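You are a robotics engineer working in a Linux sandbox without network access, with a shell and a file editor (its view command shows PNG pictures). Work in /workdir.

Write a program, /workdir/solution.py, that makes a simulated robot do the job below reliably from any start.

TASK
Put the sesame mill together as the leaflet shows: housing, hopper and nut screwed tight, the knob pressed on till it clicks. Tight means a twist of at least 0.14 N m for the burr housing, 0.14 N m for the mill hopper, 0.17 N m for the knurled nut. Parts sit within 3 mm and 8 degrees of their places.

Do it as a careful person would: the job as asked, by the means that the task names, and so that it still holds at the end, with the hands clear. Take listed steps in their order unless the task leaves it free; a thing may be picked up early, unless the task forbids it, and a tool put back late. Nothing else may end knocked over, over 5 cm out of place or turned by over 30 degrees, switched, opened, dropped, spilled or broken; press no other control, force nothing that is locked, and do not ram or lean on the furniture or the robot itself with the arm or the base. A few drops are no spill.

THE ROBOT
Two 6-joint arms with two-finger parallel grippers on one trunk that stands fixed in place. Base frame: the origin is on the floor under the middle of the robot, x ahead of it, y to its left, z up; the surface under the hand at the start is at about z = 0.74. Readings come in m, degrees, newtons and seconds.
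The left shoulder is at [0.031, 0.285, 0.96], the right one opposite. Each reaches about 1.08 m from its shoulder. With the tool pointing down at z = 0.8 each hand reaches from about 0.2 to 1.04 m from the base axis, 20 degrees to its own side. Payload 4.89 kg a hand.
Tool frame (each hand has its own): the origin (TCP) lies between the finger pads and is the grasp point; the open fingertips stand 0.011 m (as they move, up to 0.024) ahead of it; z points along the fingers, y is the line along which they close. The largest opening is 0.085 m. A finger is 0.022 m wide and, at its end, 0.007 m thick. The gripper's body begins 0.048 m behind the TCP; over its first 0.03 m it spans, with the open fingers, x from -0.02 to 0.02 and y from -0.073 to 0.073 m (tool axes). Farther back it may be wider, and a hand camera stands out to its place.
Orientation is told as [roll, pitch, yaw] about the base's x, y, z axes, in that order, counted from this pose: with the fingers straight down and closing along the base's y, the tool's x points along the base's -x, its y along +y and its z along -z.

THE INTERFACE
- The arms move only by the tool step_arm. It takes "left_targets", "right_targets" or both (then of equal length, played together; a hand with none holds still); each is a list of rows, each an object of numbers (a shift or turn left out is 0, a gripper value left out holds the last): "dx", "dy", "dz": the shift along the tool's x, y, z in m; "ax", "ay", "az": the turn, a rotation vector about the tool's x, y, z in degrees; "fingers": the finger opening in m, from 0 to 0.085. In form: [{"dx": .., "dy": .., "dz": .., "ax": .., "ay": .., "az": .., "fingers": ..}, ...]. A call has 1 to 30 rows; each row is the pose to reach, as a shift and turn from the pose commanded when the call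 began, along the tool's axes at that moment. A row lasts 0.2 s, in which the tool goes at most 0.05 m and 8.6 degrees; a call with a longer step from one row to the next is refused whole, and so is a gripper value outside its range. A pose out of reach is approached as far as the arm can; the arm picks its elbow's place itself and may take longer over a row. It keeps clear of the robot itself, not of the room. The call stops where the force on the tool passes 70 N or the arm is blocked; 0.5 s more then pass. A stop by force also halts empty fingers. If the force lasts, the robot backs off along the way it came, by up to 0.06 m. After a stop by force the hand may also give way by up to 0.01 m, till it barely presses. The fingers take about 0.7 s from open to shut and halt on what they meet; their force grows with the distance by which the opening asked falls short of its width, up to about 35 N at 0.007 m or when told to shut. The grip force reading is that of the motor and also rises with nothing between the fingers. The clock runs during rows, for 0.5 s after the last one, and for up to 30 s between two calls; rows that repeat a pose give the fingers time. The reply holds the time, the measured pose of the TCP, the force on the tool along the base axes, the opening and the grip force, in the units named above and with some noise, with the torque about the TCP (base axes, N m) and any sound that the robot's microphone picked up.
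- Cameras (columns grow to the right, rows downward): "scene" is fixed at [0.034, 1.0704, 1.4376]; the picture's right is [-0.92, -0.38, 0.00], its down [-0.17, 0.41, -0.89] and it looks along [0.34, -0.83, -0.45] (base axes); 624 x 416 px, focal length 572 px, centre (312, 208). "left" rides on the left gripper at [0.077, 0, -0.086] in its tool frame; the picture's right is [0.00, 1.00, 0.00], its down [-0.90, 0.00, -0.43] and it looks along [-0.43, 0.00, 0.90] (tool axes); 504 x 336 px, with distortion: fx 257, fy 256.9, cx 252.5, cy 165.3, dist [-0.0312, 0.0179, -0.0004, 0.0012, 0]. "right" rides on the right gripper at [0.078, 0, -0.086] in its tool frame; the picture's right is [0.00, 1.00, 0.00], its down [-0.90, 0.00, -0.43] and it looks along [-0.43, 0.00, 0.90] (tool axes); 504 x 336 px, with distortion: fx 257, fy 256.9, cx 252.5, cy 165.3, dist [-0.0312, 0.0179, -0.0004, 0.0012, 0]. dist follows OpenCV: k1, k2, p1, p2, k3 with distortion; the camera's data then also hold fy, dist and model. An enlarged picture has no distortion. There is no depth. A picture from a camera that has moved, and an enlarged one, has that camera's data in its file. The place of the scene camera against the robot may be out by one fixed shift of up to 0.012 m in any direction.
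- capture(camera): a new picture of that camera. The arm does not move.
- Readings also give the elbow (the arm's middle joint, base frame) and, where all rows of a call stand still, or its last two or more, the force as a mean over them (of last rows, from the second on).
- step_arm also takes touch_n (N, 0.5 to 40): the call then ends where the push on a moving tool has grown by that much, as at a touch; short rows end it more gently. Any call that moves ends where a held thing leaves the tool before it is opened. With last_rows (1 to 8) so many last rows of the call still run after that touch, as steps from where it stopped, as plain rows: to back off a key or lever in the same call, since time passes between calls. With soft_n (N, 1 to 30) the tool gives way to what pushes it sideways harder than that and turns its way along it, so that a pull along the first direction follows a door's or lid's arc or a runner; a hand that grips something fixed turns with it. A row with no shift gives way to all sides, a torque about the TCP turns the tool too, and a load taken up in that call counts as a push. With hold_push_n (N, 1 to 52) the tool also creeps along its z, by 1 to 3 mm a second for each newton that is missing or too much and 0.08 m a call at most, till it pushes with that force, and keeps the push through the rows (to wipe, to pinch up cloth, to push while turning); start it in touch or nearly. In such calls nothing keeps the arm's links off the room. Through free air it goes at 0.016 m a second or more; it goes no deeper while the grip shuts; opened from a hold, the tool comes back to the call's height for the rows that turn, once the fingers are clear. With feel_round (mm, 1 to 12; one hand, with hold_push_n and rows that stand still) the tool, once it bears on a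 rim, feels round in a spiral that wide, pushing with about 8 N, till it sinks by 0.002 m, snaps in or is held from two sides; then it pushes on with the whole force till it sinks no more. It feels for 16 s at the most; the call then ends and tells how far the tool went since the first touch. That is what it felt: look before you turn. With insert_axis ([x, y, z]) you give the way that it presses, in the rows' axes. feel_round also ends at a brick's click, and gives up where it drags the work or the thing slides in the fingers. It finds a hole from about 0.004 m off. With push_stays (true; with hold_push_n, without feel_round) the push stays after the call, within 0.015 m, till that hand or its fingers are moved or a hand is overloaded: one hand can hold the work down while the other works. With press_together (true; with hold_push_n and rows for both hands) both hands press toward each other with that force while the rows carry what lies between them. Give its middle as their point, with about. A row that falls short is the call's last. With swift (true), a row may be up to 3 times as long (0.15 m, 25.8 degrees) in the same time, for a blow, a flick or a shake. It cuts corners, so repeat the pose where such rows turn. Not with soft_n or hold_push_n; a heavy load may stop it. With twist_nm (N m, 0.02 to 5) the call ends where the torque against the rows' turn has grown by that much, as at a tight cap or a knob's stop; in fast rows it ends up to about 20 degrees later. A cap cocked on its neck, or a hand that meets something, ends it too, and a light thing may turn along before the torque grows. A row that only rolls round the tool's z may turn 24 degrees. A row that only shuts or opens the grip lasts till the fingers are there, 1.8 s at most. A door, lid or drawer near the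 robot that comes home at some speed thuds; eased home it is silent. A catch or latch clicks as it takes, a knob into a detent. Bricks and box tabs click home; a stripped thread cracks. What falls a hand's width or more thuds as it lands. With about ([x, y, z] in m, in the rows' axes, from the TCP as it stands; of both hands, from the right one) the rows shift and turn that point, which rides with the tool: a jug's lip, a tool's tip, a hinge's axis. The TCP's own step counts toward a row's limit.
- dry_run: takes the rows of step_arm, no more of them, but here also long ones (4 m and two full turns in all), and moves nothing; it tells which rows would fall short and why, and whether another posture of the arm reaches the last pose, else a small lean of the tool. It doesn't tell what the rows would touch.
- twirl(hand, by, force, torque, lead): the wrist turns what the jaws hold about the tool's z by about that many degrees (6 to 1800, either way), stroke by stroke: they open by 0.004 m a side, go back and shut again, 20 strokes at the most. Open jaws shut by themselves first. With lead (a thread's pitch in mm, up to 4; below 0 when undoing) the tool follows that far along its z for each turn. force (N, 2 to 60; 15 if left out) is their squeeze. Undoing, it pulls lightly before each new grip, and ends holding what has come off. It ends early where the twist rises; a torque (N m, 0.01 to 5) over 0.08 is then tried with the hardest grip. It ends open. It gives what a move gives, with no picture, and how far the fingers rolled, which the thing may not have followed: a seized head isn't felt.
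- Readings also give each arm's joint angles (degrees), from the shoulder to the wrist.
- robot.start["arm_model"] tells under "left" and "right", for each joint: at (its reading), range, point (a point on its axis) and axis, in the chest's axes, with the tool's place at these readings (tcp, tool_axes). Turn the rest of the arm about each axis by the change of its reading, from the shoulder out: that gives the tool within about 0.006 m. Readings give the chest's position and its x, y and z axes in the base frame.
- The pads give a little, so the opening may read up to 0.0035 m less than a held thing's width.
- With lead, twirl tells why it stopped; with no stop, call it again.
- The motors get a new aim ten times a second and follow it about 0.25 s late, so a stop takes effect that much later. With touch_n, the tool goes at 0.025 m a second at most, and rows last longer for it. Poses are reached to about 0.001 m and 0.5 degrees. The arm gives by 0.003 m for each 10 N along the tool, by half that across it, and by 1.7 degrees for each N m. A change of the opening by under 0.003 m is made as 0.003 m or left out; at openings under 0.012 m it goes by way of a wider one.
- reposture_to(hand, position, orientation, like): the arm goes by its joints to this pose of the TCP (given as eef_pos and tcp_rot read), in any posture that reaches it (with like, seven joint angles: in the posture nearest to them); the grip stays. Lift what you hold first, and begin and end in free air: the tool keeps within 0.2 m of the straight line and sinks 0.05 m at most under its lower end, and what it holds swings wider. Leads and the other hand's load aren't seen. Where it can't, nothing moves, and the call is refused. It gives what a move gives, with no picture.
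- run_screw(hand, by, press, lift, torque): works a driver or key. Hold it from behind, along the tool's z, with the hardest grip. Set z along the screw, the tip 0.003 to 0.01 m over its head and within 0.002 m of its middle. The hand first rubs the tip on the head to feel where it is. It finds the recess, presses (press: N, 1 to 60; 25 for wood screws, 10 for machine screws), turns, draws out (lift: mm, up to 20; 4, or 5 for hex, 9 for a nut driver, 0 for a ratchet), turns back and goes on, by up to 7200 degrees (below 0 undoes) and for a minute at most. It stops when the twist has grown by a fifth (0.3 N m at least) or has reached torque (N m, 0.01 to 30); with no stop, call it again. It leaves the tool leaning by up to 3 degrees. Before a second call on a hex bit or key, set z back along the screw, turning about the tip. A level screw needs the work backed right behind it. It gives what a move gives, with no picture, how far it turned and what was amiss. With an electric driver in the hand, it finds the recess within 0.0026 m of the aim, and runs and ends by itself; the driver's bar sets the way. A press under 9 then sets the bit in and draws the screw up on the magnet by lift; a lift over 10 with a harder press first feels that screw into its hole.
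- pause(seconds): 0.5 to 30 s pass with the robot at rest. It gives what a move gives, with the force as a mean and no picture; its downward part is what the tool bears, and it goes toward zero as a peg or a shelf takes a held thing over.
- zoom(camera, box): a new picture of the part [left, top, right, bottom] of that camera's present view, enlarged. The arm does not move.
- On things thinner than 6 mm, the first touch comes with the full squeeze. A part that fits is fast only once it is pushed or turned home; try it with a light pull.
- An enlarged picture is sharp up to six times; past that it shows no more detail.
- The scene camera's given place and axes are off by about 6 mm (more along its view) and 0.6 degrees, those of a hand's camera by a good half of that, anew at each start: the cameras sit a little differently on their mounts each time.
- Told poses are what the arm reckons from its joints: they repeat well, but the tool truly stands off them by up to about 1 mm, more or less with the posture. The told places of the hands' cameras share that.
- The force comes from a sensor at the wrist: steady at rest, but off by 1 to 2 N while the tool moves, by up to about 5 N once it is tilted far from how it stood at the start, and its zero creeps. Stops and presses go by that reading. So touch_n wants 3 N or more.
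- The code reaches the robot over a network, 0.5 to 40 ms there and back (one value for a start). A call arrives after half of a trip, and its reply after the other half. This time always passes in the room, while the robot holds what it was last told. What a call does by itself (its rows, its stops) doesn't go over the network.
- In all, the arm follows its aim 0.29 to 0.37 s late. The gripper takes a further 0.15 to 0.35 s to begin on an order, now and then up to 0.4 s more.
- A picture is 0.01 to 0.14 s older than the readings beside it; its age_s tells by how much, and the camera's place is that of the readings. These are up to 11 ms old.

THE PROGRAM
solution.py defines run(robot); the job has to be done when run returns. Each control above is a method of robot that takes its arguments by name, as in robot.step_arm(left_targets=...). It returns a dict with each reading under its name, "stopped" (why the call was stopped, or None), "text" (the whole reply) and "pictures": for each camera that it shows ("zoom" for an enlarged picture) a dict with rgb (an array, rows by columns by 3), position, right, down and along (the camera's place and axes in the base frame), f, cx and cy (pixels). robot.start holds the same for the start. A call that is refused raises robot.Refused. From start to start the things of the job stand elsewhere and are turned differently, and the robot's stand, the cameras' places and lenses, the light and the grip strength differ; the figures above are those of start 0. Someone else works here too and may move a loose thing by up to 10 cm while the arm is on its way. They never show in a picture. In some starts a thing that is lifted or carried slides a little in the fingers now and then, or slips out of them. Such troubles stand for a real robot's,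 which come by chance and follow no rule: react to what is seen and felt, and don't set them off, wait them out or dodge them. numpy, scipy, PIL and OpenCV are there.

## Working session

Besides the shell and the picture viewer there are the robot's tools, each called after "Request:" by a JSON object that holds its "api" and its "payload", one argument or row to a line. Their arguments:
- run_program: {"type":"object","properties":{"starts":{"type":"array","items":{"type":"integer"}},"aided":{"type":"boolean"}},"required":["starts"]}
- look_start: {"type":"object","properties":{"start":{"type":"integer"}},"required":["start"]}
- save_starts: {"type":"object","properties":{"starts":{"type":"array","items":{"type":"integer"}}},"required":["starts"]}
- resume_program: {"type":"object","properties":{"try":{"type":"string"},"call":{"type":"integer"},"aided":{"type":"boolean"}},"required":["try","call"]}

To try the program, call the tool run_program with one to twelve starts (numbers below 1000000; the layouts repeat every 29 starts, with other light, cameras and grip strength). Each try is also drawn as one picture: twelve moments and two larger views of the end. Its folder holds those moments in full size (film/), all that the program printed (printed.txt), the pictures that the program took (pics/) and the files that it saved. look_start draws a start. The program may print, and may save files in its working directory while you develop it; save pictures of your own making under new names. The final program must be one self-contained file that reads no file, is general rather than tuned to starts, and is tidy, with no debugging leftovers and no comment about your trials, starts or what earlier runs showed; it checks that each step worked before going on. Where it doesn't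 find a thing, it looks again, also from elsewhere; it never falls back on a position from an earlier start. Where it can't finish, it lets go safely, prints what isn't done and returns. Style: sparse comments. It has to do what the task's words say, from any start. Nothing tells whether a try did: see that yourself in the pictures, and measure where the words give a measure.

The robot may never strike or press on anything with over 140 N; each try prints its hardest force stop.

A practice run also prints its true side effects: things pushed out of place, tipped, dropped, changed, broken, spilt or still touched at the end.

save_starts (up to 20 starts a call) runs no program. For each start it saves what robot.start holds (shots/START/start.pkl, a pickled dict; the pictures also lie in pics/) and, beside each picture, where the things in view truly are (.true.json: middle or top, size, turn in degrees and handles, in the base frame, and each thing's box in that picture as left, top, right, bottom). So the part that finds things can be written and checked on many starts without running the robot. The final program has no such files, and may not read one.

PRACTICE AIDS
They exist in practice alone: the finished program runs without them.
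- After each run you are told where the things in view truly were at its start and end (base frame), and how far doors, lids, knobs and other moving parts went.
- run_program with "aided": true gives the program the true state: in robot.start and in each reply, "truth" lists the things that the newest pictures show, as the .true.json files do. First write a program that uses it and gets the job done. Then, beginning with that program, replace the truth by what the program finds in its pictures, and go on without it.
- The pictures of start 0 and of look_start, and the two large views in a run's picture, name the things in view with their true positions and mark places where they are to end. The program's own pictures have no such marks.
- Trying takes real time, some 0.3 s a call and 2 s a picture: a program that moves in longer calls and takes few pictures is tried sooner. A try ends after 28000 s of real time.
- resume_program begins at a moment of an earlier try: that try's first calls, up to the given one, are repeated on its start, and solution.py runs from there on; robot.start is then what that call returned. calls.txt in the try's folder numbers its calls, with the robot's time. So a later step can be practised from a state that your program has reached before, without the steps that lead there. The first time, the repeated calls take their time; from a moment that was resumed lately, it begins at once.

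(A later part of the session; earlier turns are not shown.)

```bash
cd /workdir && cat exp/e3.py exp/e9.py exp/e13.py tools/sv.py tools/mock.py tools/showlog.py tools/truth.py tools/base.py; cat /tmp/t3.py; ls runs; ls runs/008_start0 runs/008_start0/pics
```

```text
def main(robot):
    job = Job(robot)
    steps = ['cal', 'housing', 'shaft', 'cone', 'ring', 'sleeve', 'hopper', 'lid', 'crank', 'nut', 'knob']
    if STATE:
        restore(job)
        steps = [s for s in steps[1:] if s not in job.mill]
    else:
        true_survey(job)
    for step in steps:
        if step == 'cal':
            for hand, other in (job.hands, job.hands[::-1]):
                job.park(other)
                job.calibrate(hand)
        elif step in ('housing', 'hopper'):
            job.screw_on(step)
        elif step == 'nut':
            job.screw_nut()
        elif step == 'knob':
            job.press_knob()
        else:
            job.set_in(step)
        snapshot(job, step)
    for hand in job.hands:
        job.park(hand)
def heard(R):
    return [l for l in R.reply['text'].split('\n') if 'heard' in l]


def main(robot):
    job = Job(robot)
    restore(job)
    L, R = job.hands
    direction = yaw_of(job.parts['crank'])
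    hold = backed(pose(apply(job.parts['crank'], np.array([0.057, 0, 0.0])), facing(direction - 180, 52)), 0.014)
    job.travel(L, backed(hold, 0.05), 0.04)
    L.follow([hold], touch_n=4)
    L.grip(0.016)
    centre = (R.now @ job.loads[R][1])[:3, 3]
    print('centre', centre, 'dir', direction)

    def truth(tag=None):
        shot = L.shoot(centre + UP * -0.006, 0.016)
        if tag:
            note('side', tag, [shot], None)
        t = {t['name']: t for t in robot.capture(camera='left')['truth']}
        return ' '.join('%s%.0f/%.0f/%s' % (k[0], t[NAMES[k]]['yaw'], t[NAMES[k]]['centre'][2] * 1000, t[NAMES[k]]['tilt']) for k in ('nut', 'shaft', 'crank') if NAMES[k] in t)
    print(truth('0'))
    total = 0
    done = False
    z0 = R.now[2, 3]
    for stroke in range(20):
        y0 = yaw_of(R.now @ pose(axes=DOWN))
        sweep = (y0 - 0 + 20) % 360 - 20
        if total < 1600:
            R.follow([R.aim @ pose((0, 0, sweep / 360 * MM), spin(UP, sweep))], rest=1)
            total += sweep
            print('%.0f' % total, R.torque[2], R.force[2], '%.1f' % (R.now[2, 3] * 1000), truth('%.0f' % total))
        else:
            for k in range(int(round(sweep / 10))):
                R.follow([R.aim @ pose((0, 0, 10 / 360 * MM), spin(UP, 10))], pace=0.2, rest=1)
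                total += 10
                print('%.0f' % total, R.torque[2], *heard(R), end=' | ')
                done = done or R.torque[2] > 0.3
            print(truth('%.0f' % total))
            if done:
                break
        R.grip(0.034)
        R.aim = R.now
        here = pose((*centre[:2], z0 - total / 360 * MM), facing(0))
        R.follow([here])
        R.follow([here @ pose(axes=spin(UP, -80)), here @ pose(axes=spin(UP, -160))], rest=1)
        R.grip(0)
        snapshot(job, 's%d' % stroke)
def heard(R):
    return [l for l in R.reply['text'].split('\n') if 'heard' in l]


def main(robot):
    job = Job(robot)
    restore(job)
    COUNT[0] = 304
    L, R = job.hands
    for h in job.hands:
        h.read(robot.start)
        h.aim = h.now

    def things():
        return {t['name']: t for t in robot.capture(camera='left')['truth']}

    def truth():
        t = things()
        return ' '.join('%s%.0f/%s/%s' % (k[0], t[NAMES[k]]['yaw'], [round(z * 1000) for z in t[NAMES[k]]['foot_top_z']], t[NAMES[k]]['tilt']) for k in ('nut', 'shaft', 'crank') if NAMES[k] in t)
    direction = yaw_of(job.parts['crank'])
    hub = job.parts['cup'][:3, 3] + UP * 0.127
    hold = backed(pose(apply(job.parts['crank'], np.array([0.057, 0, -0.005])), facing(direction - 180, 52)), 0.014)
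    job.travel(L, backed(hold, 0.05), 0.04)
    L.follow([hold], touch_n=4)
    L.grip(0)
    print('clamped', L.opening, truth())
    axis = np.cross(spin(UP, direction)[:, 0], UP)
    A = L.aim
    for a in (4, 7, 8.5, 10):
        L.follow([pose(hub, spin(axis, a)) @ pose(-hub) @ A], pace=0.3, rest=1)
        t = things()
        print(a, truth(), L.force, t[NAMES['shaft']]['centre'] if NAMES['shaft'] in t else None)
        if t[NAMES['crank']]['tilt'] <= 1:
            break
    job.parts['shaft'] = job.seat('shaft', 30)
    job.measure_shaft(R)
    goal = job.target(R, apply(job.parts['shaft'], UP * 0.1) * [1, 1, 0] + UP * job.seat('nut')[2, 3], 90)
    job.lower(R, goal, 0.011)
    centre = (R.now @ job.loads[R][1])[:3, 3]
    print('centre', centre, truth())
    total = 0
    stalls = 0
    z0 = R.now[2, 3]
    for stroke in range(22):
        y0 = yaw_of(R.now @ pose(axes=DOWN))
        sweep = (y0 - 0 + 20) % 360 - 20
        if total < 1950:
            R.follow([R.aim @ pose((0, 0, sweep / 360 * MM), spin(UP, sweep))], rest=1)
            total += sweep
            print('%.0f' % total, R.torque[2], R.force[2], truth())
        else:
            top = 0
            for k in range(int(round(sweep / 10))):
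                R.follow([R.aim @ pose((0, 0, 10 / 360 * MM), spin(UP, 10))], pace=0.2, rest=1)
                total += 10
                top = max(top, R.torque[2])
                print('%.2f' % R.torque[2], end=' ')
            print('| %.0f' % total, truth())
            stalls += top > 0.28
            if stalls >= 3:
                break
        if stroke == 2:
            L.grip(0.016)
        R.grip(0.034)
        R.aim = R.now
        here = pose((*centre[:2], z0 - min(total, 2400) / 360 * MM), facing(0))
        R.follow([here])
        R.follow([here @ pose(axes=spin(UP, -80)), here @ pose(axes=spin(UP, -160))], rest=1)
        R.grip(0)
    for k in range(10):
        R.follow([R.aim @ pose(axes=spin(UP, -6))], pace=0.2, rest=1)
        print('back', R.torque[2], truth())
import sys,pickle,os,time
exec(''.join(open(f'/workdir/src/{p}.py').read() for p in ['kin','shapes','vision','hand','scene']+(['survey'] if os.path.exists('/workdir/src/survey.py') else [])))
exec(open('/workdir/tools/dbg.py').read()); exec(open('/workdir/tools/truth.py').read())
np.set_printoptions(precision=2,suppress=True,linewidth=200)
NAMES = dict(cup='mill cup', shaft='mill shaft', cone='cone burr', ring='ring burr', sleeve='spacer sleeve', lid='hopper lid', crank='mill crank',
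             housing='burr housing', hopper='mill hopper', nut='knurled nut', knob='crank knob')
def shots_of(i):
    return [Shot(p,pose(p['position'],camera_axes(p)),T,0.085) for h,T,p in pickle.load(open(f'/workdir/runs/008_start{i}/log.pkl','rb'))]
def true_parts(i):
    T=load(i); o={}
    for k,n in NAMES.items():
        t=T[n]; R=spin(UP,t['yaw']) if t['tilt']<45 else posture(t['tilt'],t['yaw'])
        o[k]=pose(t['centre'],R)@pose(-SHAPES[k].middle-([0.032,0,0.003] if k=='crank' else np.zeros(3)))
    return o
"""kinematic mock with a crude renderer: catches crashes before real runs"""
import sys, pickle, os, numpy as np
G={}
exec(compile(open('/workdir/solution.py').read(),'solution.py','exec'),G)
globals().update({k:v for k,v in G.items() if not k.startswith('__')})
exec(open('/workdir/tools/truth.py').read())
class Mock:
    class Refused(Exception): pass
    def __init__(s,i):
        s.start=pickle.load(open(f'/workdir/shots/{i}/start.pkl','rb')); s.truth=load(i); s.start['truth']=list(s.truth.values())
        s.T={h:pose(s.start[h+'_eef_pos'],Rotation.from_euler('xyz',s.start[h+'_tcp_rot'],degrees=True).as_matrix()@DOWN) for h in('left','right')}
        s.m={h:inv(s.T[h])@pose(s.start['pictures'][h]['position'],camera_axes(s.start['pictures'][h])) for h in s.T}
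        s.w={h:0.085 for h in s.T}; s.n=0; s.rows=0; s.pics=0
        s.parts={}
        for k,n in NAMES.items():
            if n in s.truth:
                t=s.truth[n]; R=spin(UP,t['yaw']) if t['tilt']<45 else posture(t['tilt'],t['yaw'])
                s.parts[k]=pose(t['centre'],R)@pose(-SHAPES[k].middle-([0.032,0,0.003] if k=='crank' else np.zeros(3)))
        s.held={}
    def reply(s):
        o=dict(stopped=None,text='',pictures={},t=0)
        for h,T in s.T.items():
            o.update({h+'_eef_pos':T[:3,3].tolist(),h+'_tcp_rot':Rotation.from_matrix(T[:3,:3]@DOWN).as_euler('xyz',degrees=True).tolist(),h+'_wrist_force':[0,0,0],h+'_torque':[0,0,0],h+'_gripper_width':s.w[h],h+'_finger_force':0,h+'_mean force':[0,0,0]})
        return o
    def step_arm(s,**k):
        s.n+=1
        for h in s.T:
            rows=k.get(h+'_targets')
            if not rows: continue
            assert len(rows)<=30; s.rows+=len(rows)
            A=s.T[h]; P=A
            for r in rows:
                B=A@pose([r.get(x,0) for x in('dx','dy','dz')],spin([r.get(x,0) for x in('ax','ay','az')],1))
                t=turn_of(P[:3,:3].T@B[:3,:3])
                assert np.linalg.norm(B[:3,3]-P[:3,3])<=0.05 and np.linalg.norm(t)<=(24 if np.hypot(*t[:2])<1e-2 else 8.6),(r,t)
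                P=B
                if 'fingers' in r:
                    s.w[h]=r['fingers']
                    near=[n for n,T in s.parts.items() if n in GRIPS and np.linalg.norm(apply(inv(B),apply(T,UP*GRIPS[n][1]*MM))-[0,0,0.02])<0.015 and s.w[h]<GRIPS[n][0]*MM]
                    if h in s.held and s.w[h]>GRIPS[s.held[h][0]][0]*MM: del s.held[h]
                    elif h not in s.held and near: s.held[h]=(near[-1],inv(B)@s.parts[near[-1]])
                    if h in s.held: s.w[h]=GRIPS[s.held[h][0]][0]*MM
                if h in s.held: s.parts[s.held[h][0]]=B@s.held[h][1]
            s.T[h]=P
        o=s.reply()
        if 'twist_nm' in k:
            s.tw=getattr(s,'tw',0)+1
            if s.tw%3==0: o['stopped']='the torque grew by the amount asked'
        return o
    def pause(s,**k): return s.reply()
    def twirl(s,**k): return s.reply()
    def pic(s,h,f,c):
        s.pics+=1
        C=s.T[h]@s.m[h]; p=dict(position=C[:3,3],right=C[:3,0],down=C[:3,1],along=C[:3,2],f=f,cx=c[0],cy=c[1],rgb=np.zeros((332,504,3),np.uint8))
        sh=Shot(p,C,s.T[h],s.w[h]); im=np.full((332,504,3),60,np.uint8)
        a=np.linspace(0,2*np.pi,73); quads=[]
        for j,(n,T) in enumerate(s.parts.items()):
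            u=sh.project(apply(T,SHAPES[n].middle))
            if np.abs(u-[252,166]).max()>900: continue
            sec=SHAPES[n].section
            for (r0,z0),(r1,z1) in zip(sec,np.roll(sec,-1,0)):
                P0=apply(T,np.c_[r0*np.cos(a),r0*np.sin(a),z0+0*a]); P1=apply(T,np.c_[r1*np.cos(a),r1*np.sin(a),z1+0*a])
                Q=np.stack([P0[:-1],P0[1:],P1[1:],P1[:-1]],1); N=np.c_[(z1-z0)*np.cos(a[1:]),(z1-z0)*np.sin(a[1:]),(r0-r1)+0*a[1:]]@T[:3,:3].T; N=unit(N)
                for q,nn in zip(Q,N):
                    if nn@(sh.eye-q.mean(0))>0: quads.append((-np.linalg.norm(q.mean(0)-sh.eye),sh.project(q),140+60*nn[2]+int(z0*900)%50))
        for d,q,c in sorted(quads,key=lambda t:t[0]): cv2.fillConvexPoly(im,np.int32(np.clip(q,-9000,9000)*16),(c,c,c),cv2.LINE_8,4)
        p['rgb']=im; return p
    def capture(s,camera): return dict(stopped=None,text='',pictures={camera:s.pic(camera,257.,(252.5,165.3))})
    def zoom(s,camera,box):
        k=504/(box[2]-box[0]); assert box[0]>=0 and box[1]>=0 and box[2]<=504 and box[3]<=336,box
        return dict(stopped=None,text='',pictures={'zoom':s.pic(camera,257.*k,((252.5-box[0])*k,(165.3-box[1])*k))})
if __name__=='__main__':
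    os.makedirs('/tmp/mock',exist_ok=True); os.chdir('/tmp/mock')
    for i in sys.argv[1:]:
        m=Mock(int(i)); G['COUNT'][0]=0; G['run'](m); print('calls',m.n,'rows',m.rows,'pics',m.pics)
import sys,pickle
src=''.join(open(f'/workdir/src/{p}.py').read() for p in ['kin','shapes','vision'])
exec(src); exec(open('/workdir/tools/dbg.py').read())
def mk(d):
    s=Shot.__new__(Shot); s.__dict__.update(d); s.cache={}; return s
def loadlog(run):
    import glob
    f=glob.glob(f'/workdir/runs/{run}*/log.pkl')[0] if not run.startswith('/') else run
    return [(n,tag,name,[mk(d) for d in shots],T,text) for n,tag,name,shots,T,text in pickle.load(open(f,'rb'))]
if __name__=='__main__':
    import argparse,re
    a=argparse.ArgumentParser(); a.add_argument('run',nargs='+'); a.add_argument('-k',default=''); a.add_argument('-c',type=int,default=3); a.add_argument('-s',type=float,default=1); a.add_argument('-n',action='store_true')
    a=a.parse_args(); ims=[]
    for run in a.run:
      for n,tag,name,shots,T,text in loadlog(run):
        lab=f'{n} {tag} {name}'
        if re.search(a.k,lab):
            for s in shots: ims.append(overlay(s,[(SHAPES[name],T)] if name in SHAPES and T is not None and not a.n else [],run[-7:]+' '+lab+' '+text[:12]))
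    print(len(ims)); grid(ims,a.c,s=a.s)
import json,collections
def load(i):
    T={}
    for c in ['scene','left','right']:
        for t in json.load(open(f'/workdir/shots/{i}/pics/000_{c}.true.json'))['things']: T[t['name']]=t
    return T
import numpy as np, cv2, json, pickle
from scipy.spatial.transform import Rotation as Rot
R0 = np.diag([-1.0, 1.0, -1.0])
def rot_of(rpy): return Rot.from_euler('xyz', rpy, degrees=True).as_matrix() @ R0
def rpy_of(R): return Rot.from_matrix(R @ R0).as_euler('xyz', degrees=True)
class Bot:
    def __init__(s, robot):
        s.r = robot; s.last = robot.start
    def pose(s, h): return np.array(s.last[h+'_eef_pos']), rot_of(s.last[h+'_tcp_rot'])
    def call(s, name, **kw):
        o = getattr(s.r, name)(**kw)
        if 'left_eef_pos' in o: s.last = o
        return o
    def rows(s, h, p, R, fingers=None, step=0.045, turn=8.0):
        p0, Ra = s.pose(h)
        d = Ra.T @ (np.array(p) - p0); rv = Rot.from_matrix(Ra.T @ R).as_rotvec(degrees=True)
        n = max(1, int(np.ceil(max(np.linalg.norm(d)/step, np.linalg.norm(rv)/turn))))
        out = []
        for i in range(1, n+1):
            r = dict(zip(['dx','dy','dz','ax','ay','az'], map(float, np.r_[d, rv]*i/n)))
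            if fingers is not None: r['fingers'] = fingers
            out.append(r)
        return out
    def go(s, h, p, R, fingers=None, step=0.045, turn=8.0, **kw):
        while True:
            rows = s.rows(h, p, R, fingers, step, turn)
            o = s.call('step_arm', **{h+'_targets': rows[:30]}, **kw)
            if len(rows) <= 30 or o['stopped']: return o
def proj(c, P):
    d = np.asarray(P, float) - c['position']
    z = d @ c['along']
    return np.stack([c['cx'] + c['f']*(d@c['right'])/z, c['cy'] + c['f']*(d@c['down'])/z], -1)
CAM_P = np.array([0.077, 0, -0.086]); CAM_ALONG = np.array([-0.43, 0, 0.903])
def look_pose(P, dist, yaw=0, pitch=0, up=0.0):
    R = Rot.from_euler('z', yaw, degrees=True).as_matrix() @ rot_of([0, pitch, 0])
    a = R @ Rot.from_euler('y', up, degrees=True).as_matrix() @ CAM_ALONG
    return np.array(P) - a*dist - R @ CAM_P, R
def cam_now(b, h):
    p, R = b.pose(h)
    al = R@CAM_ALONG; ri = R@np.array([0,1.,0])
    return dict(position=p+R@CAM_P, along=al, right=ri, down=np.cross(al, ri), f=257., cx=252.5, cy=165.3)
def zoom_at(b, h, P, w=84):
    u, v = proj(cam_now(b, h), P)
    hh = w*2/3
    u = np.clip(u, w/2, 504-w/2); v = np.clip(v, hh/2, 336-hh/2)
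    return b.call('zoom', camera=h, box=[int(u-w/2), int(v-hh/2), int(u-w/2)+w, int(v-hh/2)+int(hh)])
exec(open('/workdir/tools/sv.py').read())
def rests(name,level):
    shape=SHAPES[name]
    r=[(0,0,level+shape.height/2)]
    if name in LYING:
        tilt,h=LYING[name]
        r=r*(name=='sleeve')+[(tilt,a,level+h) for a in range(0,180 if name=='sleeve' else 360,15 if name=='sleeve' else 30)]
    if name=='crank': r=[(0,a,0.019+shape.height/2) for a in range(0,360,10)]
    return r
def rank(name,C,sc,spots):
    shape=SHAPES[name]; found=[]
    for spot in spots:
        shots=C.nearest(spot)
        if not shots: continue
        level=sc.level(spot)-sc.table
        R=0.014+shape.radius*0.7
        if name in('crank','knob','sleeve'): R=0.02
        tried=[slide(shape,pose((*spot[:2],sc.table+h),posture(t,a))@pose(-shape.middle),shots,R,0.002,name=='crank') for t,a,h in rests(name,level)]
        v,T=max(tried,key=lambda t:t[0])
        found.append((v*likeness(name,T,shots),v,T))
    return sorted(found,key=lambda f:-f[0])
class Sc(Scene):
    def level(self, point):
        on_board = any(board.distance(np.array([[*point[:2], self.table]]))[0] < 0 for board in self.floors()[1:])
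        return self.table + on_board * BOARD[2]
for i in map(int,sys.argv[1:]):
    S=shots_of(i); P=true_parts(i); T=load(i); t=time.time()
    C=Chart(S,0.74); sc=Sc([])
    for side in(1,-1):
        B=C.board(side); sc.boards.append((*B[:2,3],yaw_of(B)))
    Lf=C.leaflet(P['cup'][:3,3])
    if 'mill leaflet' in T:
        l=T['mill leaflet']; print(i,(apply(inv(Lf),np.array(l['centre']))[:2])*1000,round(yaw_of(Lf)-l['yaw']-90,1))
    local=apply(inv(Lf),CELLS)
    sp=C.spots(~((local[...,0]>-0.01)&(abs(local[...,1])<0.22)),45)
    for n,at in P.items():
        t=time.time(); f=rank(n,C,sc,sp); m=apply(at,SHAPES[n].middle)
        d=[np.linalg.norm((apply(x[2],SHAPES[n].middle)-m)[:2]) for x in f]
        good=next((x for x,e in zip(f,d) if e<0.015),(0,0,at)); bad=next(x for x,e in zip(f,d) if e>0.03)
        who=min(P,key=lambda k:np.linalg.norm(P[k][:2,3]-bad[2][:2,3])); who=who if np.linalg.norm(P[who][:2,3]-bad[2][:2,3])<0.04 else '-'
        print('  %-8s %.2f (%.2f) err %.0f tilt %.0f | %.2f (%.2f) %-8s %.1fs'%(n,good[0],good[1],np.linalg.norm((apply(good[2],SHAPES[n].middle)-m)[:2])*1000,T[NAMES[n]]['tilt'],bad[0],bad[1],who,time.time()-t),'<<<<' if good[0]<bad[0]*1.15 else '')
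003_start0
004_start0
005_start0
006_start0
007_start18
008_start0
008_start1
008_start10
008_start11
008_start2
008_start3
008_start4
008_start5
008_start6
008_start7
008_start8
008_start9
009_start18
010_start18
011_start18
012_start18
013_start18
014_start18
015_start18
016_start18
017_start18
018_start18
019_start18
020_start18
021_start18
022_start18
023_start18
024_start18
025_start18
026_start18
027_start18
028_start18
029_start18
runs/008_start0:
calls.txt
film
film.png
log.pkl
pics
printed.txt
solution.py

runs/008_start0/pics:
000_left.json
000_left.png
000_right.json
000_right.png
000_scene.json
000_scene.png
002_left.json
002_left.png
004_right.json
004_right.png
007_left.json
007_left.png
009_right.json
009_right.png
011_left.json
011_left.png
014_right.json
014_right.png
016_left.json
016_left.png
018_right.json
018_right.png
```

```bash
cd /workdir && cat runs/013_start18/printed.txt | cut -c1-220; cat runs/014_start18/printed.txt | cut -c1-260
```

```text
calibrate left 7 [ -3.06   1.55  -5.26   5.46   2.13  -1.51 622.95 -77.56 786.28] 0.211
calibrate right 7 [ -0.57   1.91  -1.16   6.18  -4.35  -0.62 623.06 -77.53 786.13] 0.187
[32] snapshot cal
[37] locate housing (462.6 236.2 748.9 t0.0>174 y-16.6) match 0.74 free (462.6 236.2 748.9 t0.1>169 y0.0)
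[46] gripped housing 0.0581 merit 20.2 (462.1 236.5 773.7 t0.1>-47 y-1.6)
[49] mill cup (622.9 -77.6 740.3 t0.0>27 y-0.0) match 0.59
[50] held housing (681.1 -76.9 803.9 t0.4>-131 y-15.1) match 0.66 (0.5 -0.3 -24.8 t0.1>136 y-15.0) -> (0.4 -0.3 -24.8 t0.2>130 y-15.1)
[55] STOP stopped in row 2 (left hand): the force on the tool changed by as much as was asked; the commanded pose now lies on the row's line, as far along as the tool got
[55] lowered housing left 4.6 [-0.6  0.5  1.2]
[55] snapshot housing_on
[57] stroke 110 foot 3.5 [-7.8  3.4 17.3] [-0.01  0.11  0.05] 0.0581
[67] stroke 329 foot 1.6 [-2.5  5.3 17.5] [0.01 0.08 0.02] 0.0581
[77] STOP stopped in row 28 (left hand): the torque grew by the amount asked; the commanded pose is now the measured one
[77] stroke 532 foot -0.4 [-0.2  0.5  1.6] [-0.05 -0.04 -0.09] 0.0577
   more [-4.3  3.4 19.3] [0.03 0.15 0.23] (624.2 -79.5 802.2 t0.4>-138 y-93.4)
   more [-4.1  3.2 19.2] [0.02 0.16 0.24] (624.3 -79.6 802.2 t0.4>-139 y-94.3)
   more [-3.9  3.  17.5] [0.01 0.12 0.22] (624.4 -79.6 802.2 t0.4>-140 y-95.4)
[84] check housing (624.4 -78.3 778.7 t0.4>-119 y154.4) match 0.72 up 0.5
[84] snapshot housing
[88] locate shaft (640.1 159.1 749.7 t0.0>-59 y28.9) match 0.72 free (640.1 159.2 749.6 t0.1>-39 y-0.0)
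[96] gripped shaft 0.007 merit 20.2 (640.0 159.3 845.6 t0.5>21 y-1.0)
[99] mill housing (624.7 -78.6 778.1 t0.0>-39 y147.1) match 0.79
[100] held shaft (682.4 -76.9 825.4 t0.3>-142 y29.8) match 0.50 (0.9 0.2 -95.9 t0.5>-158 y29.9) -> (0.9 -0.1 -96.2 t0.5>-168 y29.7)
[105] STOP stopped in row 3 (left hand): the force on the tool changed by as much as was asked; the commanded pose now lies on the row's line, as far along as the tool got
[105] lowered shaft left -0.0 [-0.3  0.3  1.2]
[108] check shaft (624.6 -78.8 779.4 t0.1>-9 y29.7) match 0.54 up 0.1
[108] snapshot shaft
[112] locate cone (606.9 292.8 749.3 t0.0>-2 y-22.4) match 0.51 free (606.3 293.0 749.4 t1.5>-34 y-0.0)
[119] gripped cone 0.0181 merit 20.2 (607.0 292.6 788.8 t0.4>-172 y7.7)
[122] mill housing (624.6 -78.6 778.3 t0.0>-156 y169.8) match 0.71
[123] shaft tip (624.3 -78.9 779.3 t0.0>104 y27.2) match 0.56
[124] held cone (682.0 -78.8 903.4 t2.3>-7 y-30.1) match 0.43 (-0.4 0.2 -39.5 t0.4>-0 y-30.1) -> (0.1 0.1 -41.2 t2.8>-8 y-30.1)
[129] lowered cone left 5.8 [-0.1  0.4  0.4]
[132] check cone (624.5 -78.8 793.0 t0.1>74 y-32.9) match 0.45 up -0.2
[132] snapshot cone
[136] locate ring (748.6 254.9 740.3 t0.0>-140 y77.2) match 0.81 free (749.1 255.1 740.2 t1.2>-160 y-0.1)
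[145] gripped ring 0.0407 merit 20.2 (749.4 254.3 780.2 t0.3>-133 y2.0)
[148] mill housing (624.9 -78.6 778.1 t0.0>121 y169.9) match 0.79
[149] held ring (629.4 -136.7 902.9 t0.7>147 y-9.9) match 0.59 (-0.9 0.5 -39.9 t0.3>45 y75.2) -> (0.2 -0.1 -40.6 t0.7>-131 y75.6)
[154] lowered ring left 8.2 [-0.5  0.3  0.6]
[157] check ring (624.7 -78.5 792.6 t0.4>-137 y-9.8) match 0.67 up 0.2
[157] snapshot ring
[161] locate sleeve (501.0 446.8 739.9 t0.0>-96 y0.0) match 0.75 free (501.0 446.9 739.9 t0.2>-134 y0.0)
[170] gripped sleeve 0.0148 merit 20.2 (500.6 447.4 789.6 t0.3>-71 y0.1)
[173] mill housing (624.5 -78.7 778.5 t0.0>-174 y169.7) match 0.72
[174] shaft tip (624.6 -78.9 779.4 t0.0>124 y26.0) match 0.61
[175] held sleeve (682.9 -79.7 900.5 t0.6>-100 y0.1) match 0.62 (0.4 -0.8 -49.7 t0.3>109 y-0.1) -> (1.5 -0.1 -50.8 t0.4>-130 y-0.1)
[180] lowered sleeve left -1.4 [0.4 0.5 2.2]
[183] check sleeve (624.4 -78.9 818.0 t0.3>10 y-0.1) match 0.67 up -1.2
[183] snapshot sleeve
[188] locate hopper (679.8 -442.0 749.5 t0.0>-3 y0.0) match 0.72 free (679.7 -441.9 749.5 t0.3>-26 y-0.0)
[195] gripped hopper 0.0581 merit 20.2 (679.9 -442.0 798.9 t0.2>-153 y0.1)
[198] mill housing (624.6 -78.8 778.7 t0.0>172 y149.0) match 0.73
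[199] held hopper (681.3 -79.1 905.2 t0.4>51 y0.0) match 0.69 (-0.3 -0.1 -49.4 t0.2>26 y-0.1) -> (-0.4 -0.2 -49.6 t0.6>41 y-0.1)
[204] STOP stopped in row 4 (right hand): the force on the tool changed by as much as was asked; the commanded pose now lies on the row's line, as far along as the tool got
[204] lowered hopper left 5.4 [-0.1  1.1  1.3]
[204] snapshot hopper_on
[206] stroke 110 foot 4.0 [-2.3  1.  18.3] [-0.01  0.17  0.01] 0.0581
[216] stroke 329 foot 2.0 [-2.   0.6 16.5] [-0.05  0.16  0.03] 0.0581
[226] STOP stopped in row 27 (right hand): the torque grew by the amount asked; the commanded pose is now the measured one
[226] stroke 531 foot 0.4 [0.4 1.3 1.1] [ 0.03 -0.01 -0.07] 0.0581
   more [-3.9 -1.1 18.2] [-0.15  0.14  0.22] (625.2 -78.3 850.1 t0.6>70 y-91.6)
   more [-4.3 -1.3 18.2] [-0.09  0.09  0.21] (625.3 -78.2 850.1 t0.6>69 y-92.7)
   more [-3.9 -1.7 18.2] [-0.04  0.15  0.24] (625.4 -78.2 850.1 t0.6>68 y-93.8)
[233] check hopper (625.0 -78.1 801.2 t0.2>-39 y155.6) match 0.69 up 1.0
[233] snapshot hopper
[237] locate lid (498.1 -432.2 749.5 t0.0>-162 y0.0) match 0.81 free (498.1 -432.2 749.5 t0.4>-133 y149.9)
[246] gripped lid 0.0577 merit 20.2 (498.5 -432.1 777.8 t0.2>90 y0.3)
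[249] mill hopper (625.4 -78.1 800.8 t0.1>39 y155.6) match 0.75
[250] shaft tip (625.6 -77.6 779.4 t0.0>98 y27.0) match 0.58
[251] held lid (681.8 -77.5 903.3 t0.4>53 y-0.1) match 0.79 (-0.4 -0.0 -28.3 t0.2>-90 y-0.3) -> (-0.1 0.0 -28.4 t0.2>9 y-0.3)
[256] STOP stopped in row 3 (right hand): the force on the tool changed by as much as was asked; the commanded pose now lies on the row's line, as far along as the tool got
[256] lowered lid left 0.7 [-0.7  0.2  1.4]
[259] check lid (625.8 -78.2 843.9 t0.4>56 y-0.4) match 0.86 up 0.8
[259] snapshot lid
[263] locate crank (666.1 -279.5 759.2 t0.0>124 y-93.9) match 0.71 free (666.1 -279.6 759.2 t0.5>126 y0.0)
[272] gripped crank 0.0189 merit 19.3 (666.2 -279.5 786.4 t0.1>41 y86.1)
[276] mill lid (625.5 -78.3 843.7 t0.0>68 y-0.4) match 0.59
[277] shaft tip (627.2 -74.2 779.3 t0.0>-168 y34.4) match 0.24
[278] held crank (622.9 -136.0 904.5 t0.5>58 y86.2) match 0.59 (0.0 0.1 -27.2 t0.1>135 y-180.0) -> (0.6 0.1 -27.4 t0.3>157 y179.1)
[283] STOP stopped in row 1 (right hand): the force on the tool changed by as much as was asked; the commanded pose now lies on the row's line, as far along as the tool got
[283] lowered crank left 21.9 [0.  1.  1.3]
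[286] check crank (625.7 -78.3 865.3 t0.1>-52 y94.4) match 0.15 up 1.1
[286] snapshot crank
[290] locate nut (570.4 -325.0 750.2 t0.0>155 y-0.0) match 0.79 free (570.8 -325.2 750.0 t1.8>150 y-0.0)
[299] gripped nut 0.0237 merit 20.2 (570.4 -324.9 777.2 t0.2>-27 y-0.2)
[302] mill lid (625.0 -78.6 843.9 t0.0>-90 y-0.4) match 0.80
[303] shaft tip (624.7 -77.6 779.3 t0.0>26 y30.8) match 0.48
[304] held nut (622.0 -20.0 903.4 t1.7>-88 y94.3) match 0.66 (0.1 -0.1 -27.0 t0.2>153 y0.2) -> (1.5 0.0 -28.3 t1.6>173 y0.2)
[309] STOP stopped in row 2 (right hand): the force on the tool changed by as much as was asked; the commanded pose now lies on the row's line, as far along as the tool got
[309] lowered nut left 4.7 [0.1 1.1 1.3]
[309] snapshot nut_on
holder 0.0 [-1.8  0.6  2.5]
[312] snapshot nut_held
[314] stroke 106 foot 4.4 [0.6 0.7 4.3] [-0.15 -0.14  0.02] 0.0237
[324] stroke 285 foot 3.9 [-0.5 -0.8  5.8] [-0.22 -0.15 -0.04] 0.0237
[334] stroke 465 foot 3.2 [ 0.4 -0.6  5.4] [-0.04 -0.04 -0.01] 0.0237
[344] stroke 645 foot 2.7 [ 0.1 -0.5  4.5] [-0.29  0.01  0.03] 0.0237
[354] stroke 824 foot 2.3 [ 1.  -0.1  4. ] [-0.13  0.05  0.01] 0.0237
[364] stroke 1004 foot 1.9 [-0.4 -0.9  6.4] [-0.06 -0.11  0.01] 0.0237
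[374] stroke 1184 foot 1.4 [-0.1 -0.1  5.8] [-0.12 -0.07  0.01] 0.0237
[384] stroke 1364 foot 1.0 [ 0.4 -0.7  4.7] [-0.07 -0.07  0.02] 0.0237
[394] stroke 1543 foot 0.5 [-0.8  1.   4.8] [-0.14  0.    0.03] 0.0237
[404] stroke 1723 foot -0.1 [-0.5 -1.   3.8] [-0.05 -0.13  0.01] 0.0237
[414] stroke 1904 foot -0.3 [-0.7 -0.6  3.9] [-0.04  0.03  0.03] 0.0237
[423] stroke 2084 foot -0.8 [-0.3 -0.3  4.4] [-0.13 -0.11  0.01] 0.0237
[433] stroke 2263 foot -1.1 [-0.4 -0.1  5.5] [-0.18 -0.04  0.02] 0.0237
[443] stroke 2443 foot -1.3 [-1.2 -0.1  4.6] [-0.09  0.02  0.  ] 0.0237
[453] stroke 2623 foot -1.7 [ 0.3 -1.4  4.4] [-0.1  -0.17  0.02] 0.0237
[463] stroke 2803 foot -1.9 [-1.2 -0.3  4.6] [-0.05 -0.04  0.02] 0.0237
[473] stroke 2982 foot -1.8 [-0.2  1.2  6.2] [ 0.05 -0.01  0.02] 0.0237
[480] stroke 3163 foot -1.8 [ 1.  -1.4  4.7] [-0.09 -0.12  0.02] 0.0237
[490] stroke 3343 foot -1.8 [ 0.5 -1.6  4.4] [-0.13 -0.17  0.02] 0.0237
[500] stroke 3523 foot -2.2 [ 0.2 -0.1  6. ] [-0.06 -0.09  0.02] 0.0237
[510] stroke 3703 foot -2.3 [-0.4 -1.2  6.5] [-0.04 -0.14  0.02] 0.0237
[517] stroke 3883 foot -2.4 [-0.1  0.4  4.7] [-0.01  0.04  0.03] 0.0237
[527] stroke 4062 foot -2.6 [ 0.4 -1.1  4.5] [-0.03 -0.13  0.01] 0.0237
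[537] stroke 4243 foot -2.7 [-0.8 -0.5  5.1] [-0.01 -0.01  0.02] 0.0237
[547] stroke 4422 foot -2.8 [-1.4  0.3  5.3] [-0.08 -0.02  0.03] 0.0237
[557] stroke 4602 foot -2.7 [ 0.  -0.3  5. ] [-0.05 -0.13  0.02] 0.0237
[567] stroke 4782 foot -2.7 [-1.3 -0.4  4.5] [-0.03 -0.1   0.02] 0.0237
[577] stroke 4962 foot -2.9 [ 0.5 -0.7  5.2] [-0.09 -0.03  0.01] 0.0237
[587] stroke 5141 foot -3.1 [1.  1.1 4.6] [ 0.2  -0.21  0.01] 0.0237
[597] stroke 5321 foot -3.1 [-1.3  0.   4.2] [-0.01 -0.03  0.01] 0.0237
   more [-1.1 -0.4  6. ] [-0.05  0.03 -0.01] (625.3 -77.8 898.5 t0.2>-12 y168.2)
   more [-1.1 -0.1  3.9] [-0.07 -0.02 -0.01] (625.6 -77.7 898.5 t0.2>14 y167.3)
   more [-0.6  0.1  3.9] [-0.05 -0.06 -0.01] (625.4 -77.7 898.5 t0.2>-14 y166.2)
[614] check nut (625.0 -77.7 876.6 t0.2>67 y-3.4) match 0.66 up -0.0
[615] snapshot nut
[620] locate knob (690.3 -207.1 750.7 t82.0>179 y144.5) match 0.84 free (690.3 -207.1 750.7 t82.0>179 y144.5)
stand up 17.51226967427953 (664.9 -206.5 777.7 t28.0>179 y-1.4) (687.0 -186.7 769.0 t54.0>60 y60.0)
[624] gripped knob 0.0237 merit 19.9 (665.1 -206.5 777.8 t27.9>179 y-1.6)
[627] held knob (675.5 -206.9 754.8 t0.5>-95 y-120.1) match 0.71 (9.6 -0.1 -35.7 t54.1>-180 y-179.7) -> (9.9 0.1 -35.5 t54.5>-180 y-179.6)
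[628] STOP stopped in row 1 (right hand): the force on the tool changed by as much as was asked; the commanded pose now lies on the row's line, as far along as the tool got
[634] locate knob (687.6 -213.4 745.8 t42.3>154 y150.4) match 0.59 free (687.6 -213.4 745.8 t42.3>154 y150.4)
[643] gripped knob 0.0252 merit 9.3 (665.3 -202.8 772.4 t42.6>154 y8.7)
[646] pin crank (625.3 -78.7 864.1 t0.0>-164 y94.8) 
[647] held knob (676.5 -10.5 909.2 t0.6>19 y150.1) match 0.35 (0.2 0.2 -36.3 t0.4>-72 y150.4) -> (-0.9 -0.3 -36.7 t0.8>-2 y150.4)
[652] lowered knob left -2.7 [ 0.1 -0.3  1.2]
[652] snapshot knob_on
[653] press 8 left -14.9 [-0.9 -0.1  0.7] (620.5 -10.9 889.4 t1.1>180 y-0.2) ['chest position: [0.0, 0.0001, 0.9599]', 'chest axes: [[1.0, 0.0, 0.0], [0.0, 1.0, 0.0], [0.0, 0.0, 1.0]]']
[654] press 14 left -41.4 [-0.9  0.   0.7] (620.7 -10.9 862.9 t1.1>180 y-0.2) ['chest position: [0.0, 0.0001, 0.9599]', 'chest axes: [[1.0, 0.0, 0.0], [0.0, 1.0, 0.0], [0.0, 0.0, 1.0]]']
[655] press 20 left -65.5 [-2.1  0.5  8.4] (621.5 -11.0 838.8 t1.3>157 y-0.3) ['chest position: [-0.0002, 0.0001, 0.9599]', 'chest axes: [[1.0, 0.0, 0.0002], [0.0, 1.0, 0.0], [-0.0002, 0.0, 1.0]]']
[656] press 26 left -66.6 [-3.9 -0.3 24.5] (622.3 -10.8 837.7 t2.3>136 y-0.5) ['chest position: [-0.0005, 0.0001, 0.9599]', 'chest axes: [[1.0, 0.0, 0.0006], [0.0, 1.0, 0.0], [-0.0006, 0.0, 1.0]]']
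[657] press 32 left -67.1 [-4.3 -0.4 32.8] (622.8 -10.6 837.2 t2.8>132 y-0.5) ['chest position: [-0.0007, -0.0002, 0.9598]', 'chest axes: [[1.0, 0.0, 0.0008], [0.0, 1.0, 0.0], [-0.0008, 0.0, 1.0]]']
[659] held knob (621.3 -10.7 801.4 t0.9>108 y150.1) match 0.34 (-0.9 -0.3 -36.7 t0.8>-2 y150.4) -> (-1.5 0.1 -37.2 t1.0>17 y150.4)
[662] check knob (621.2 -10.8 800.9 t0.9>101 y150.1) match 0.03 up -0.5
[662] snapshot knob
[263] locate crank (665.9 -279.7 759.5 t0.0>128 y-93.8) match 0.69 free (666.0 -279.8 759.5 t0.7>120 y-0.0)
[272] gripped crank 0.0189 merit 19.2 (665.8 -279.9 786.8 t0.1>-49 y-93.7)
[276] mill lid (625.1 -78.0 843.9 t0.0>-83 y-0.4) match 0.81
[277] shaft tip (624.8 -77.2 779.3 t0.0>18 y30.9) match 0.48
[278] held crank (627.4 -19.7 905.1 t0.6>-110 y86.4) match 0.62 (-0.2 0.1 -27.3 t0.1>-135 y-0.1) -> (0.3 0.1 -27.9 t0.4>161 y-0.9)
[283] lowered crank left -0.6 [-0.3  0.6  2.7]
[286] check crank (625.2 -77.6 868.8 t0.0>95 y90.5) match 0.27 up 4.7
[286] snapshot crank
[290] locate nut (570.6 -325.0 749.4 t0.0>171 y-0.0) match 0.72 free (571.0 -325.3 749.3 t2.0>137 y-0.0)
[299] gripped nut 0.0237 merit 20.2 (570.7 -325.3 775.9 t0.1>135 y-0.3)
[302] mill lid (624.9 -77.6 843.8 t0.0>-107 y-0.4) match 0.68
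[303] shaft tip (625.4 -74.7 779.3 t0.0>-139 y20.5) match 0.45
[304] held nut (624.3 -19.1 902.8 t1.2>-113 y90.6) match 0.67 (-0.1 0.3 -26.5 t0.1>-45 y0.3) -> (1.1 0.0 -26.9 t1.6>159 y0.3)
[307] STOP stopped in row 2 (right hand): the force on the tool changed by as much as was asked; the commanded pose now lies on the row's line, as far along as the tool got
[307] lowered nut left 4.7 [0.3 0.6 1.1]
[307] snapshot nut_on
holder 0.0126 [0.4 0.5 3.1]
[310] snapshot nut_held
[311] twirl (624.4 -76.2 906.9 t0.7>124 y-90.0) [-0.2  1.  -0.1] [-0.15 -0.05  0.  ] 0.0359 ['fingers rolled: 900.0', 'strokes: 6']
[312] twirl (622.9 -75.7 904.8 t0.9>111 y-89.3) [0.1 0.2 1.1] [0.01 0.02 0.01] 0.0366 ['fingers rolled: 900.0', 'strokes: 6']
[313] STOP the twist at the wrist rose to the torque asked for
[313] twirl (623.2 -74.6 905.1 t0.9>122 y38.0) [-0.2  0.2  0.5] [-0.01 -0.06 -0.02] 0.0359 ['fingers rolled: 98.0', 'strokes: 3', 'stopped: the twist at the wrist rose to the torque asked for']
[313] snapshot nut_tight
[318] check nut (624.5 -76.8 876.8 t0.0>-163 y38.3) match 0.24 up 0.1
[319] snapshot nut
[323] locate knob (690.6 -207.0 750.3 t83.5>179 y-173.2) match 0.85 free (690.6 -207.0 750.3 t83.5>179 y-173.2)
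stand up 15.895374719189862 (664.6 -206.4 776.6 t29.5>179 y-1.2) (687.3 -186.6 769.0 t54.0>60 y60.0)
[332] gripped knob 0.0237 merit 19.8 (664.8 -207.2 776.9 t29.6>179 y-1.2)
[335] held knob (676.5 -206.2 756.3 t1.0>-176 y-120.4) match 0.77 (9.3 0.7 -35.8 t53.9>180 y-179.9) -> (9.8 -0.3 -34.0 t54.4>179 y179.6)
[336] STOP stopped in row 1 (right hand): the force on the tool changed by as much as was asked; the commanded pose now lies on the row's line, as far along as the tool got
[342] locate knob (675.7 -207.6 740.9 t0.0>12 y0.0) match 0.87 free (675.3 -207.6 741.1 t1.2>3 y0.0)
[351] gripped knob 0.0241 merit 20.2 (675.7 -208.2 777.3 t0.1>-180 y0.2)
[354] pin crank (623.5 -77.7 864.1 t0.0>109 y90.6) 
[355] held knob (682.5 -9.7 911.8 t0.7>150 y-0.0) match 0.76 (-0.0 0.6 -36.4 t0.1>0 y-0.2) -> (0.2 -0.1 -36.0 t0.9>150 y-0.2)
[360] lowered knob left 0.1 [-0.7  0.4  3.2]
[360] snapshot knob_on
[361] press 8 left -0.3 [-0.5  0.7  7.5] (624.6 -9.2 903.3 t0.7>-63 y0.2) ['chest position: [-0.0001, 0.0001, 0.9599]', 'chest axes: [[1.0, 0.0, 0.0001], [0.0, 1.0, 0.0], [-0.0001, 0.0, 1.0]]']
[362] press 14 left -1.1 [-0.6  2.1 13.2] (624.7 -8.8 902.5 t0.8>-83 y0.2) ['chest position: [-0.0002, 0.0001, 0.9599]', 'chest axes: [[1.0, 0.0, 0.0003], [0.0, 1.0, 0.0], [-0.0003, 0.0, 1.0]]']
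[363] press 20 left -4.0 [ 0.3  0.9 15.8] (624.9 -7.9 899.6 t0.7>-90 y0.2) ['chest position: [-0.0003, 0.0001, 0.9599]', 'chest axes: [[1.0, 0.0, 0.0003], [0.0, 1.0, 0.0], [-0.0003, 0.0, 1.0]]']
[364] press 26 left -10.5 [-0.5  1.9 20.3] (625.0 -7.7 893.1 t0.7>-90 y0.2) ['chest axes: [[1.0, 0.0, 0.0004], [0.0, 1.0, -0.0001], [-0.0004, 0.0001, 1.0]]', 'heard: snap']
[365] press 32 left -19.6 [ 0.1  1.6 27.5] (624.6 -8.1 884.0 t0.1>-180 y0.2) ['chest position: [-0.0004, 0.0001, 0.9599]', 'chest axes: [[1.0, 0.0, 0.0005], [0.0, 1.0, 0.0], [-0.0005, 0.0, 1.0]]']
[367] held knob (623.9 -8.7 851.0 t0.6>-143 y0.0) match 0.12 (0.2 -0.1 -36.0 t0.9>150 y-0.2) -> (0.1 0.3 -35.9 t0.8>154 y-0.2)
[370] check knob (624.0 -9.3 863.5 t0.6>-140 y-0.0) match 0.46 up 12.5
[370] snapshot knob
```

View /workdir/start0/pics/000_scene.png

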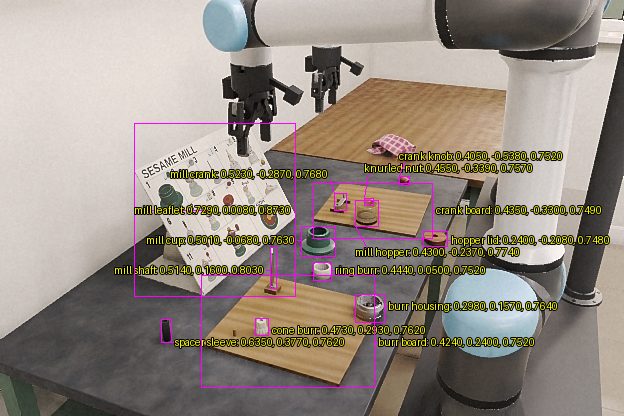

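```bash
cd /workdir && cat tools/dbg.py && python tools/showlog.py 013 014 -k 'locate (cone|nut)|held (cone|nut)' -c 3 -s 1 -n
```

```text
from PIL import Image, ImageDraw
def overlay(shot, items, text='', s=1.0, others=()):
    im=Image.fromarray(shot.rgb)
    if s!=1: im=im.resize((int(im.width*s),int(im.height*s)),Image.BICUBIC)
    d=ImageDraw.Draw(im)
    for shape,T in items:
        for u,v in shot.edges(shape,T,True,others)[1]:
            u,v=(u+.5)*s-.5,(v+.5)*s-.5; d.rectangle([round(u),round(v),round(u)+1,round(v)+1],fill=(255,0,0))
    d.text((3,3),text,fill=(0,0,255)); return im
def grid(ims,cols=4,out='/tmp/m.png',s=1.0):
    if s!=1: ims=[i.resize((int(i.width*s),int(i.height*s)),Image.LANCZOS) for i in ims]
    w=max(i.width for i in ims); h=max(i.height for i in ims)
    W=Image.new('RGB',(w*cols,h*((len(ims)+cols-1)//cols)))
    for k,i in enumerate(ims): W.paste(i,((k%cols)*w,(k//cols)*h))
    W.save(out)
def ptxt(T,shape=None):
    c=T[:3,3] if shape is None else apply(T,shape.middle)
    return '%.1f %.1f %.1f tilt %.1f yaw %.1f'%(*(c*1000),angle(T[:3,2],UP),np.degrees(np.arctan2(T[1,0],T[0,0])))
9
```

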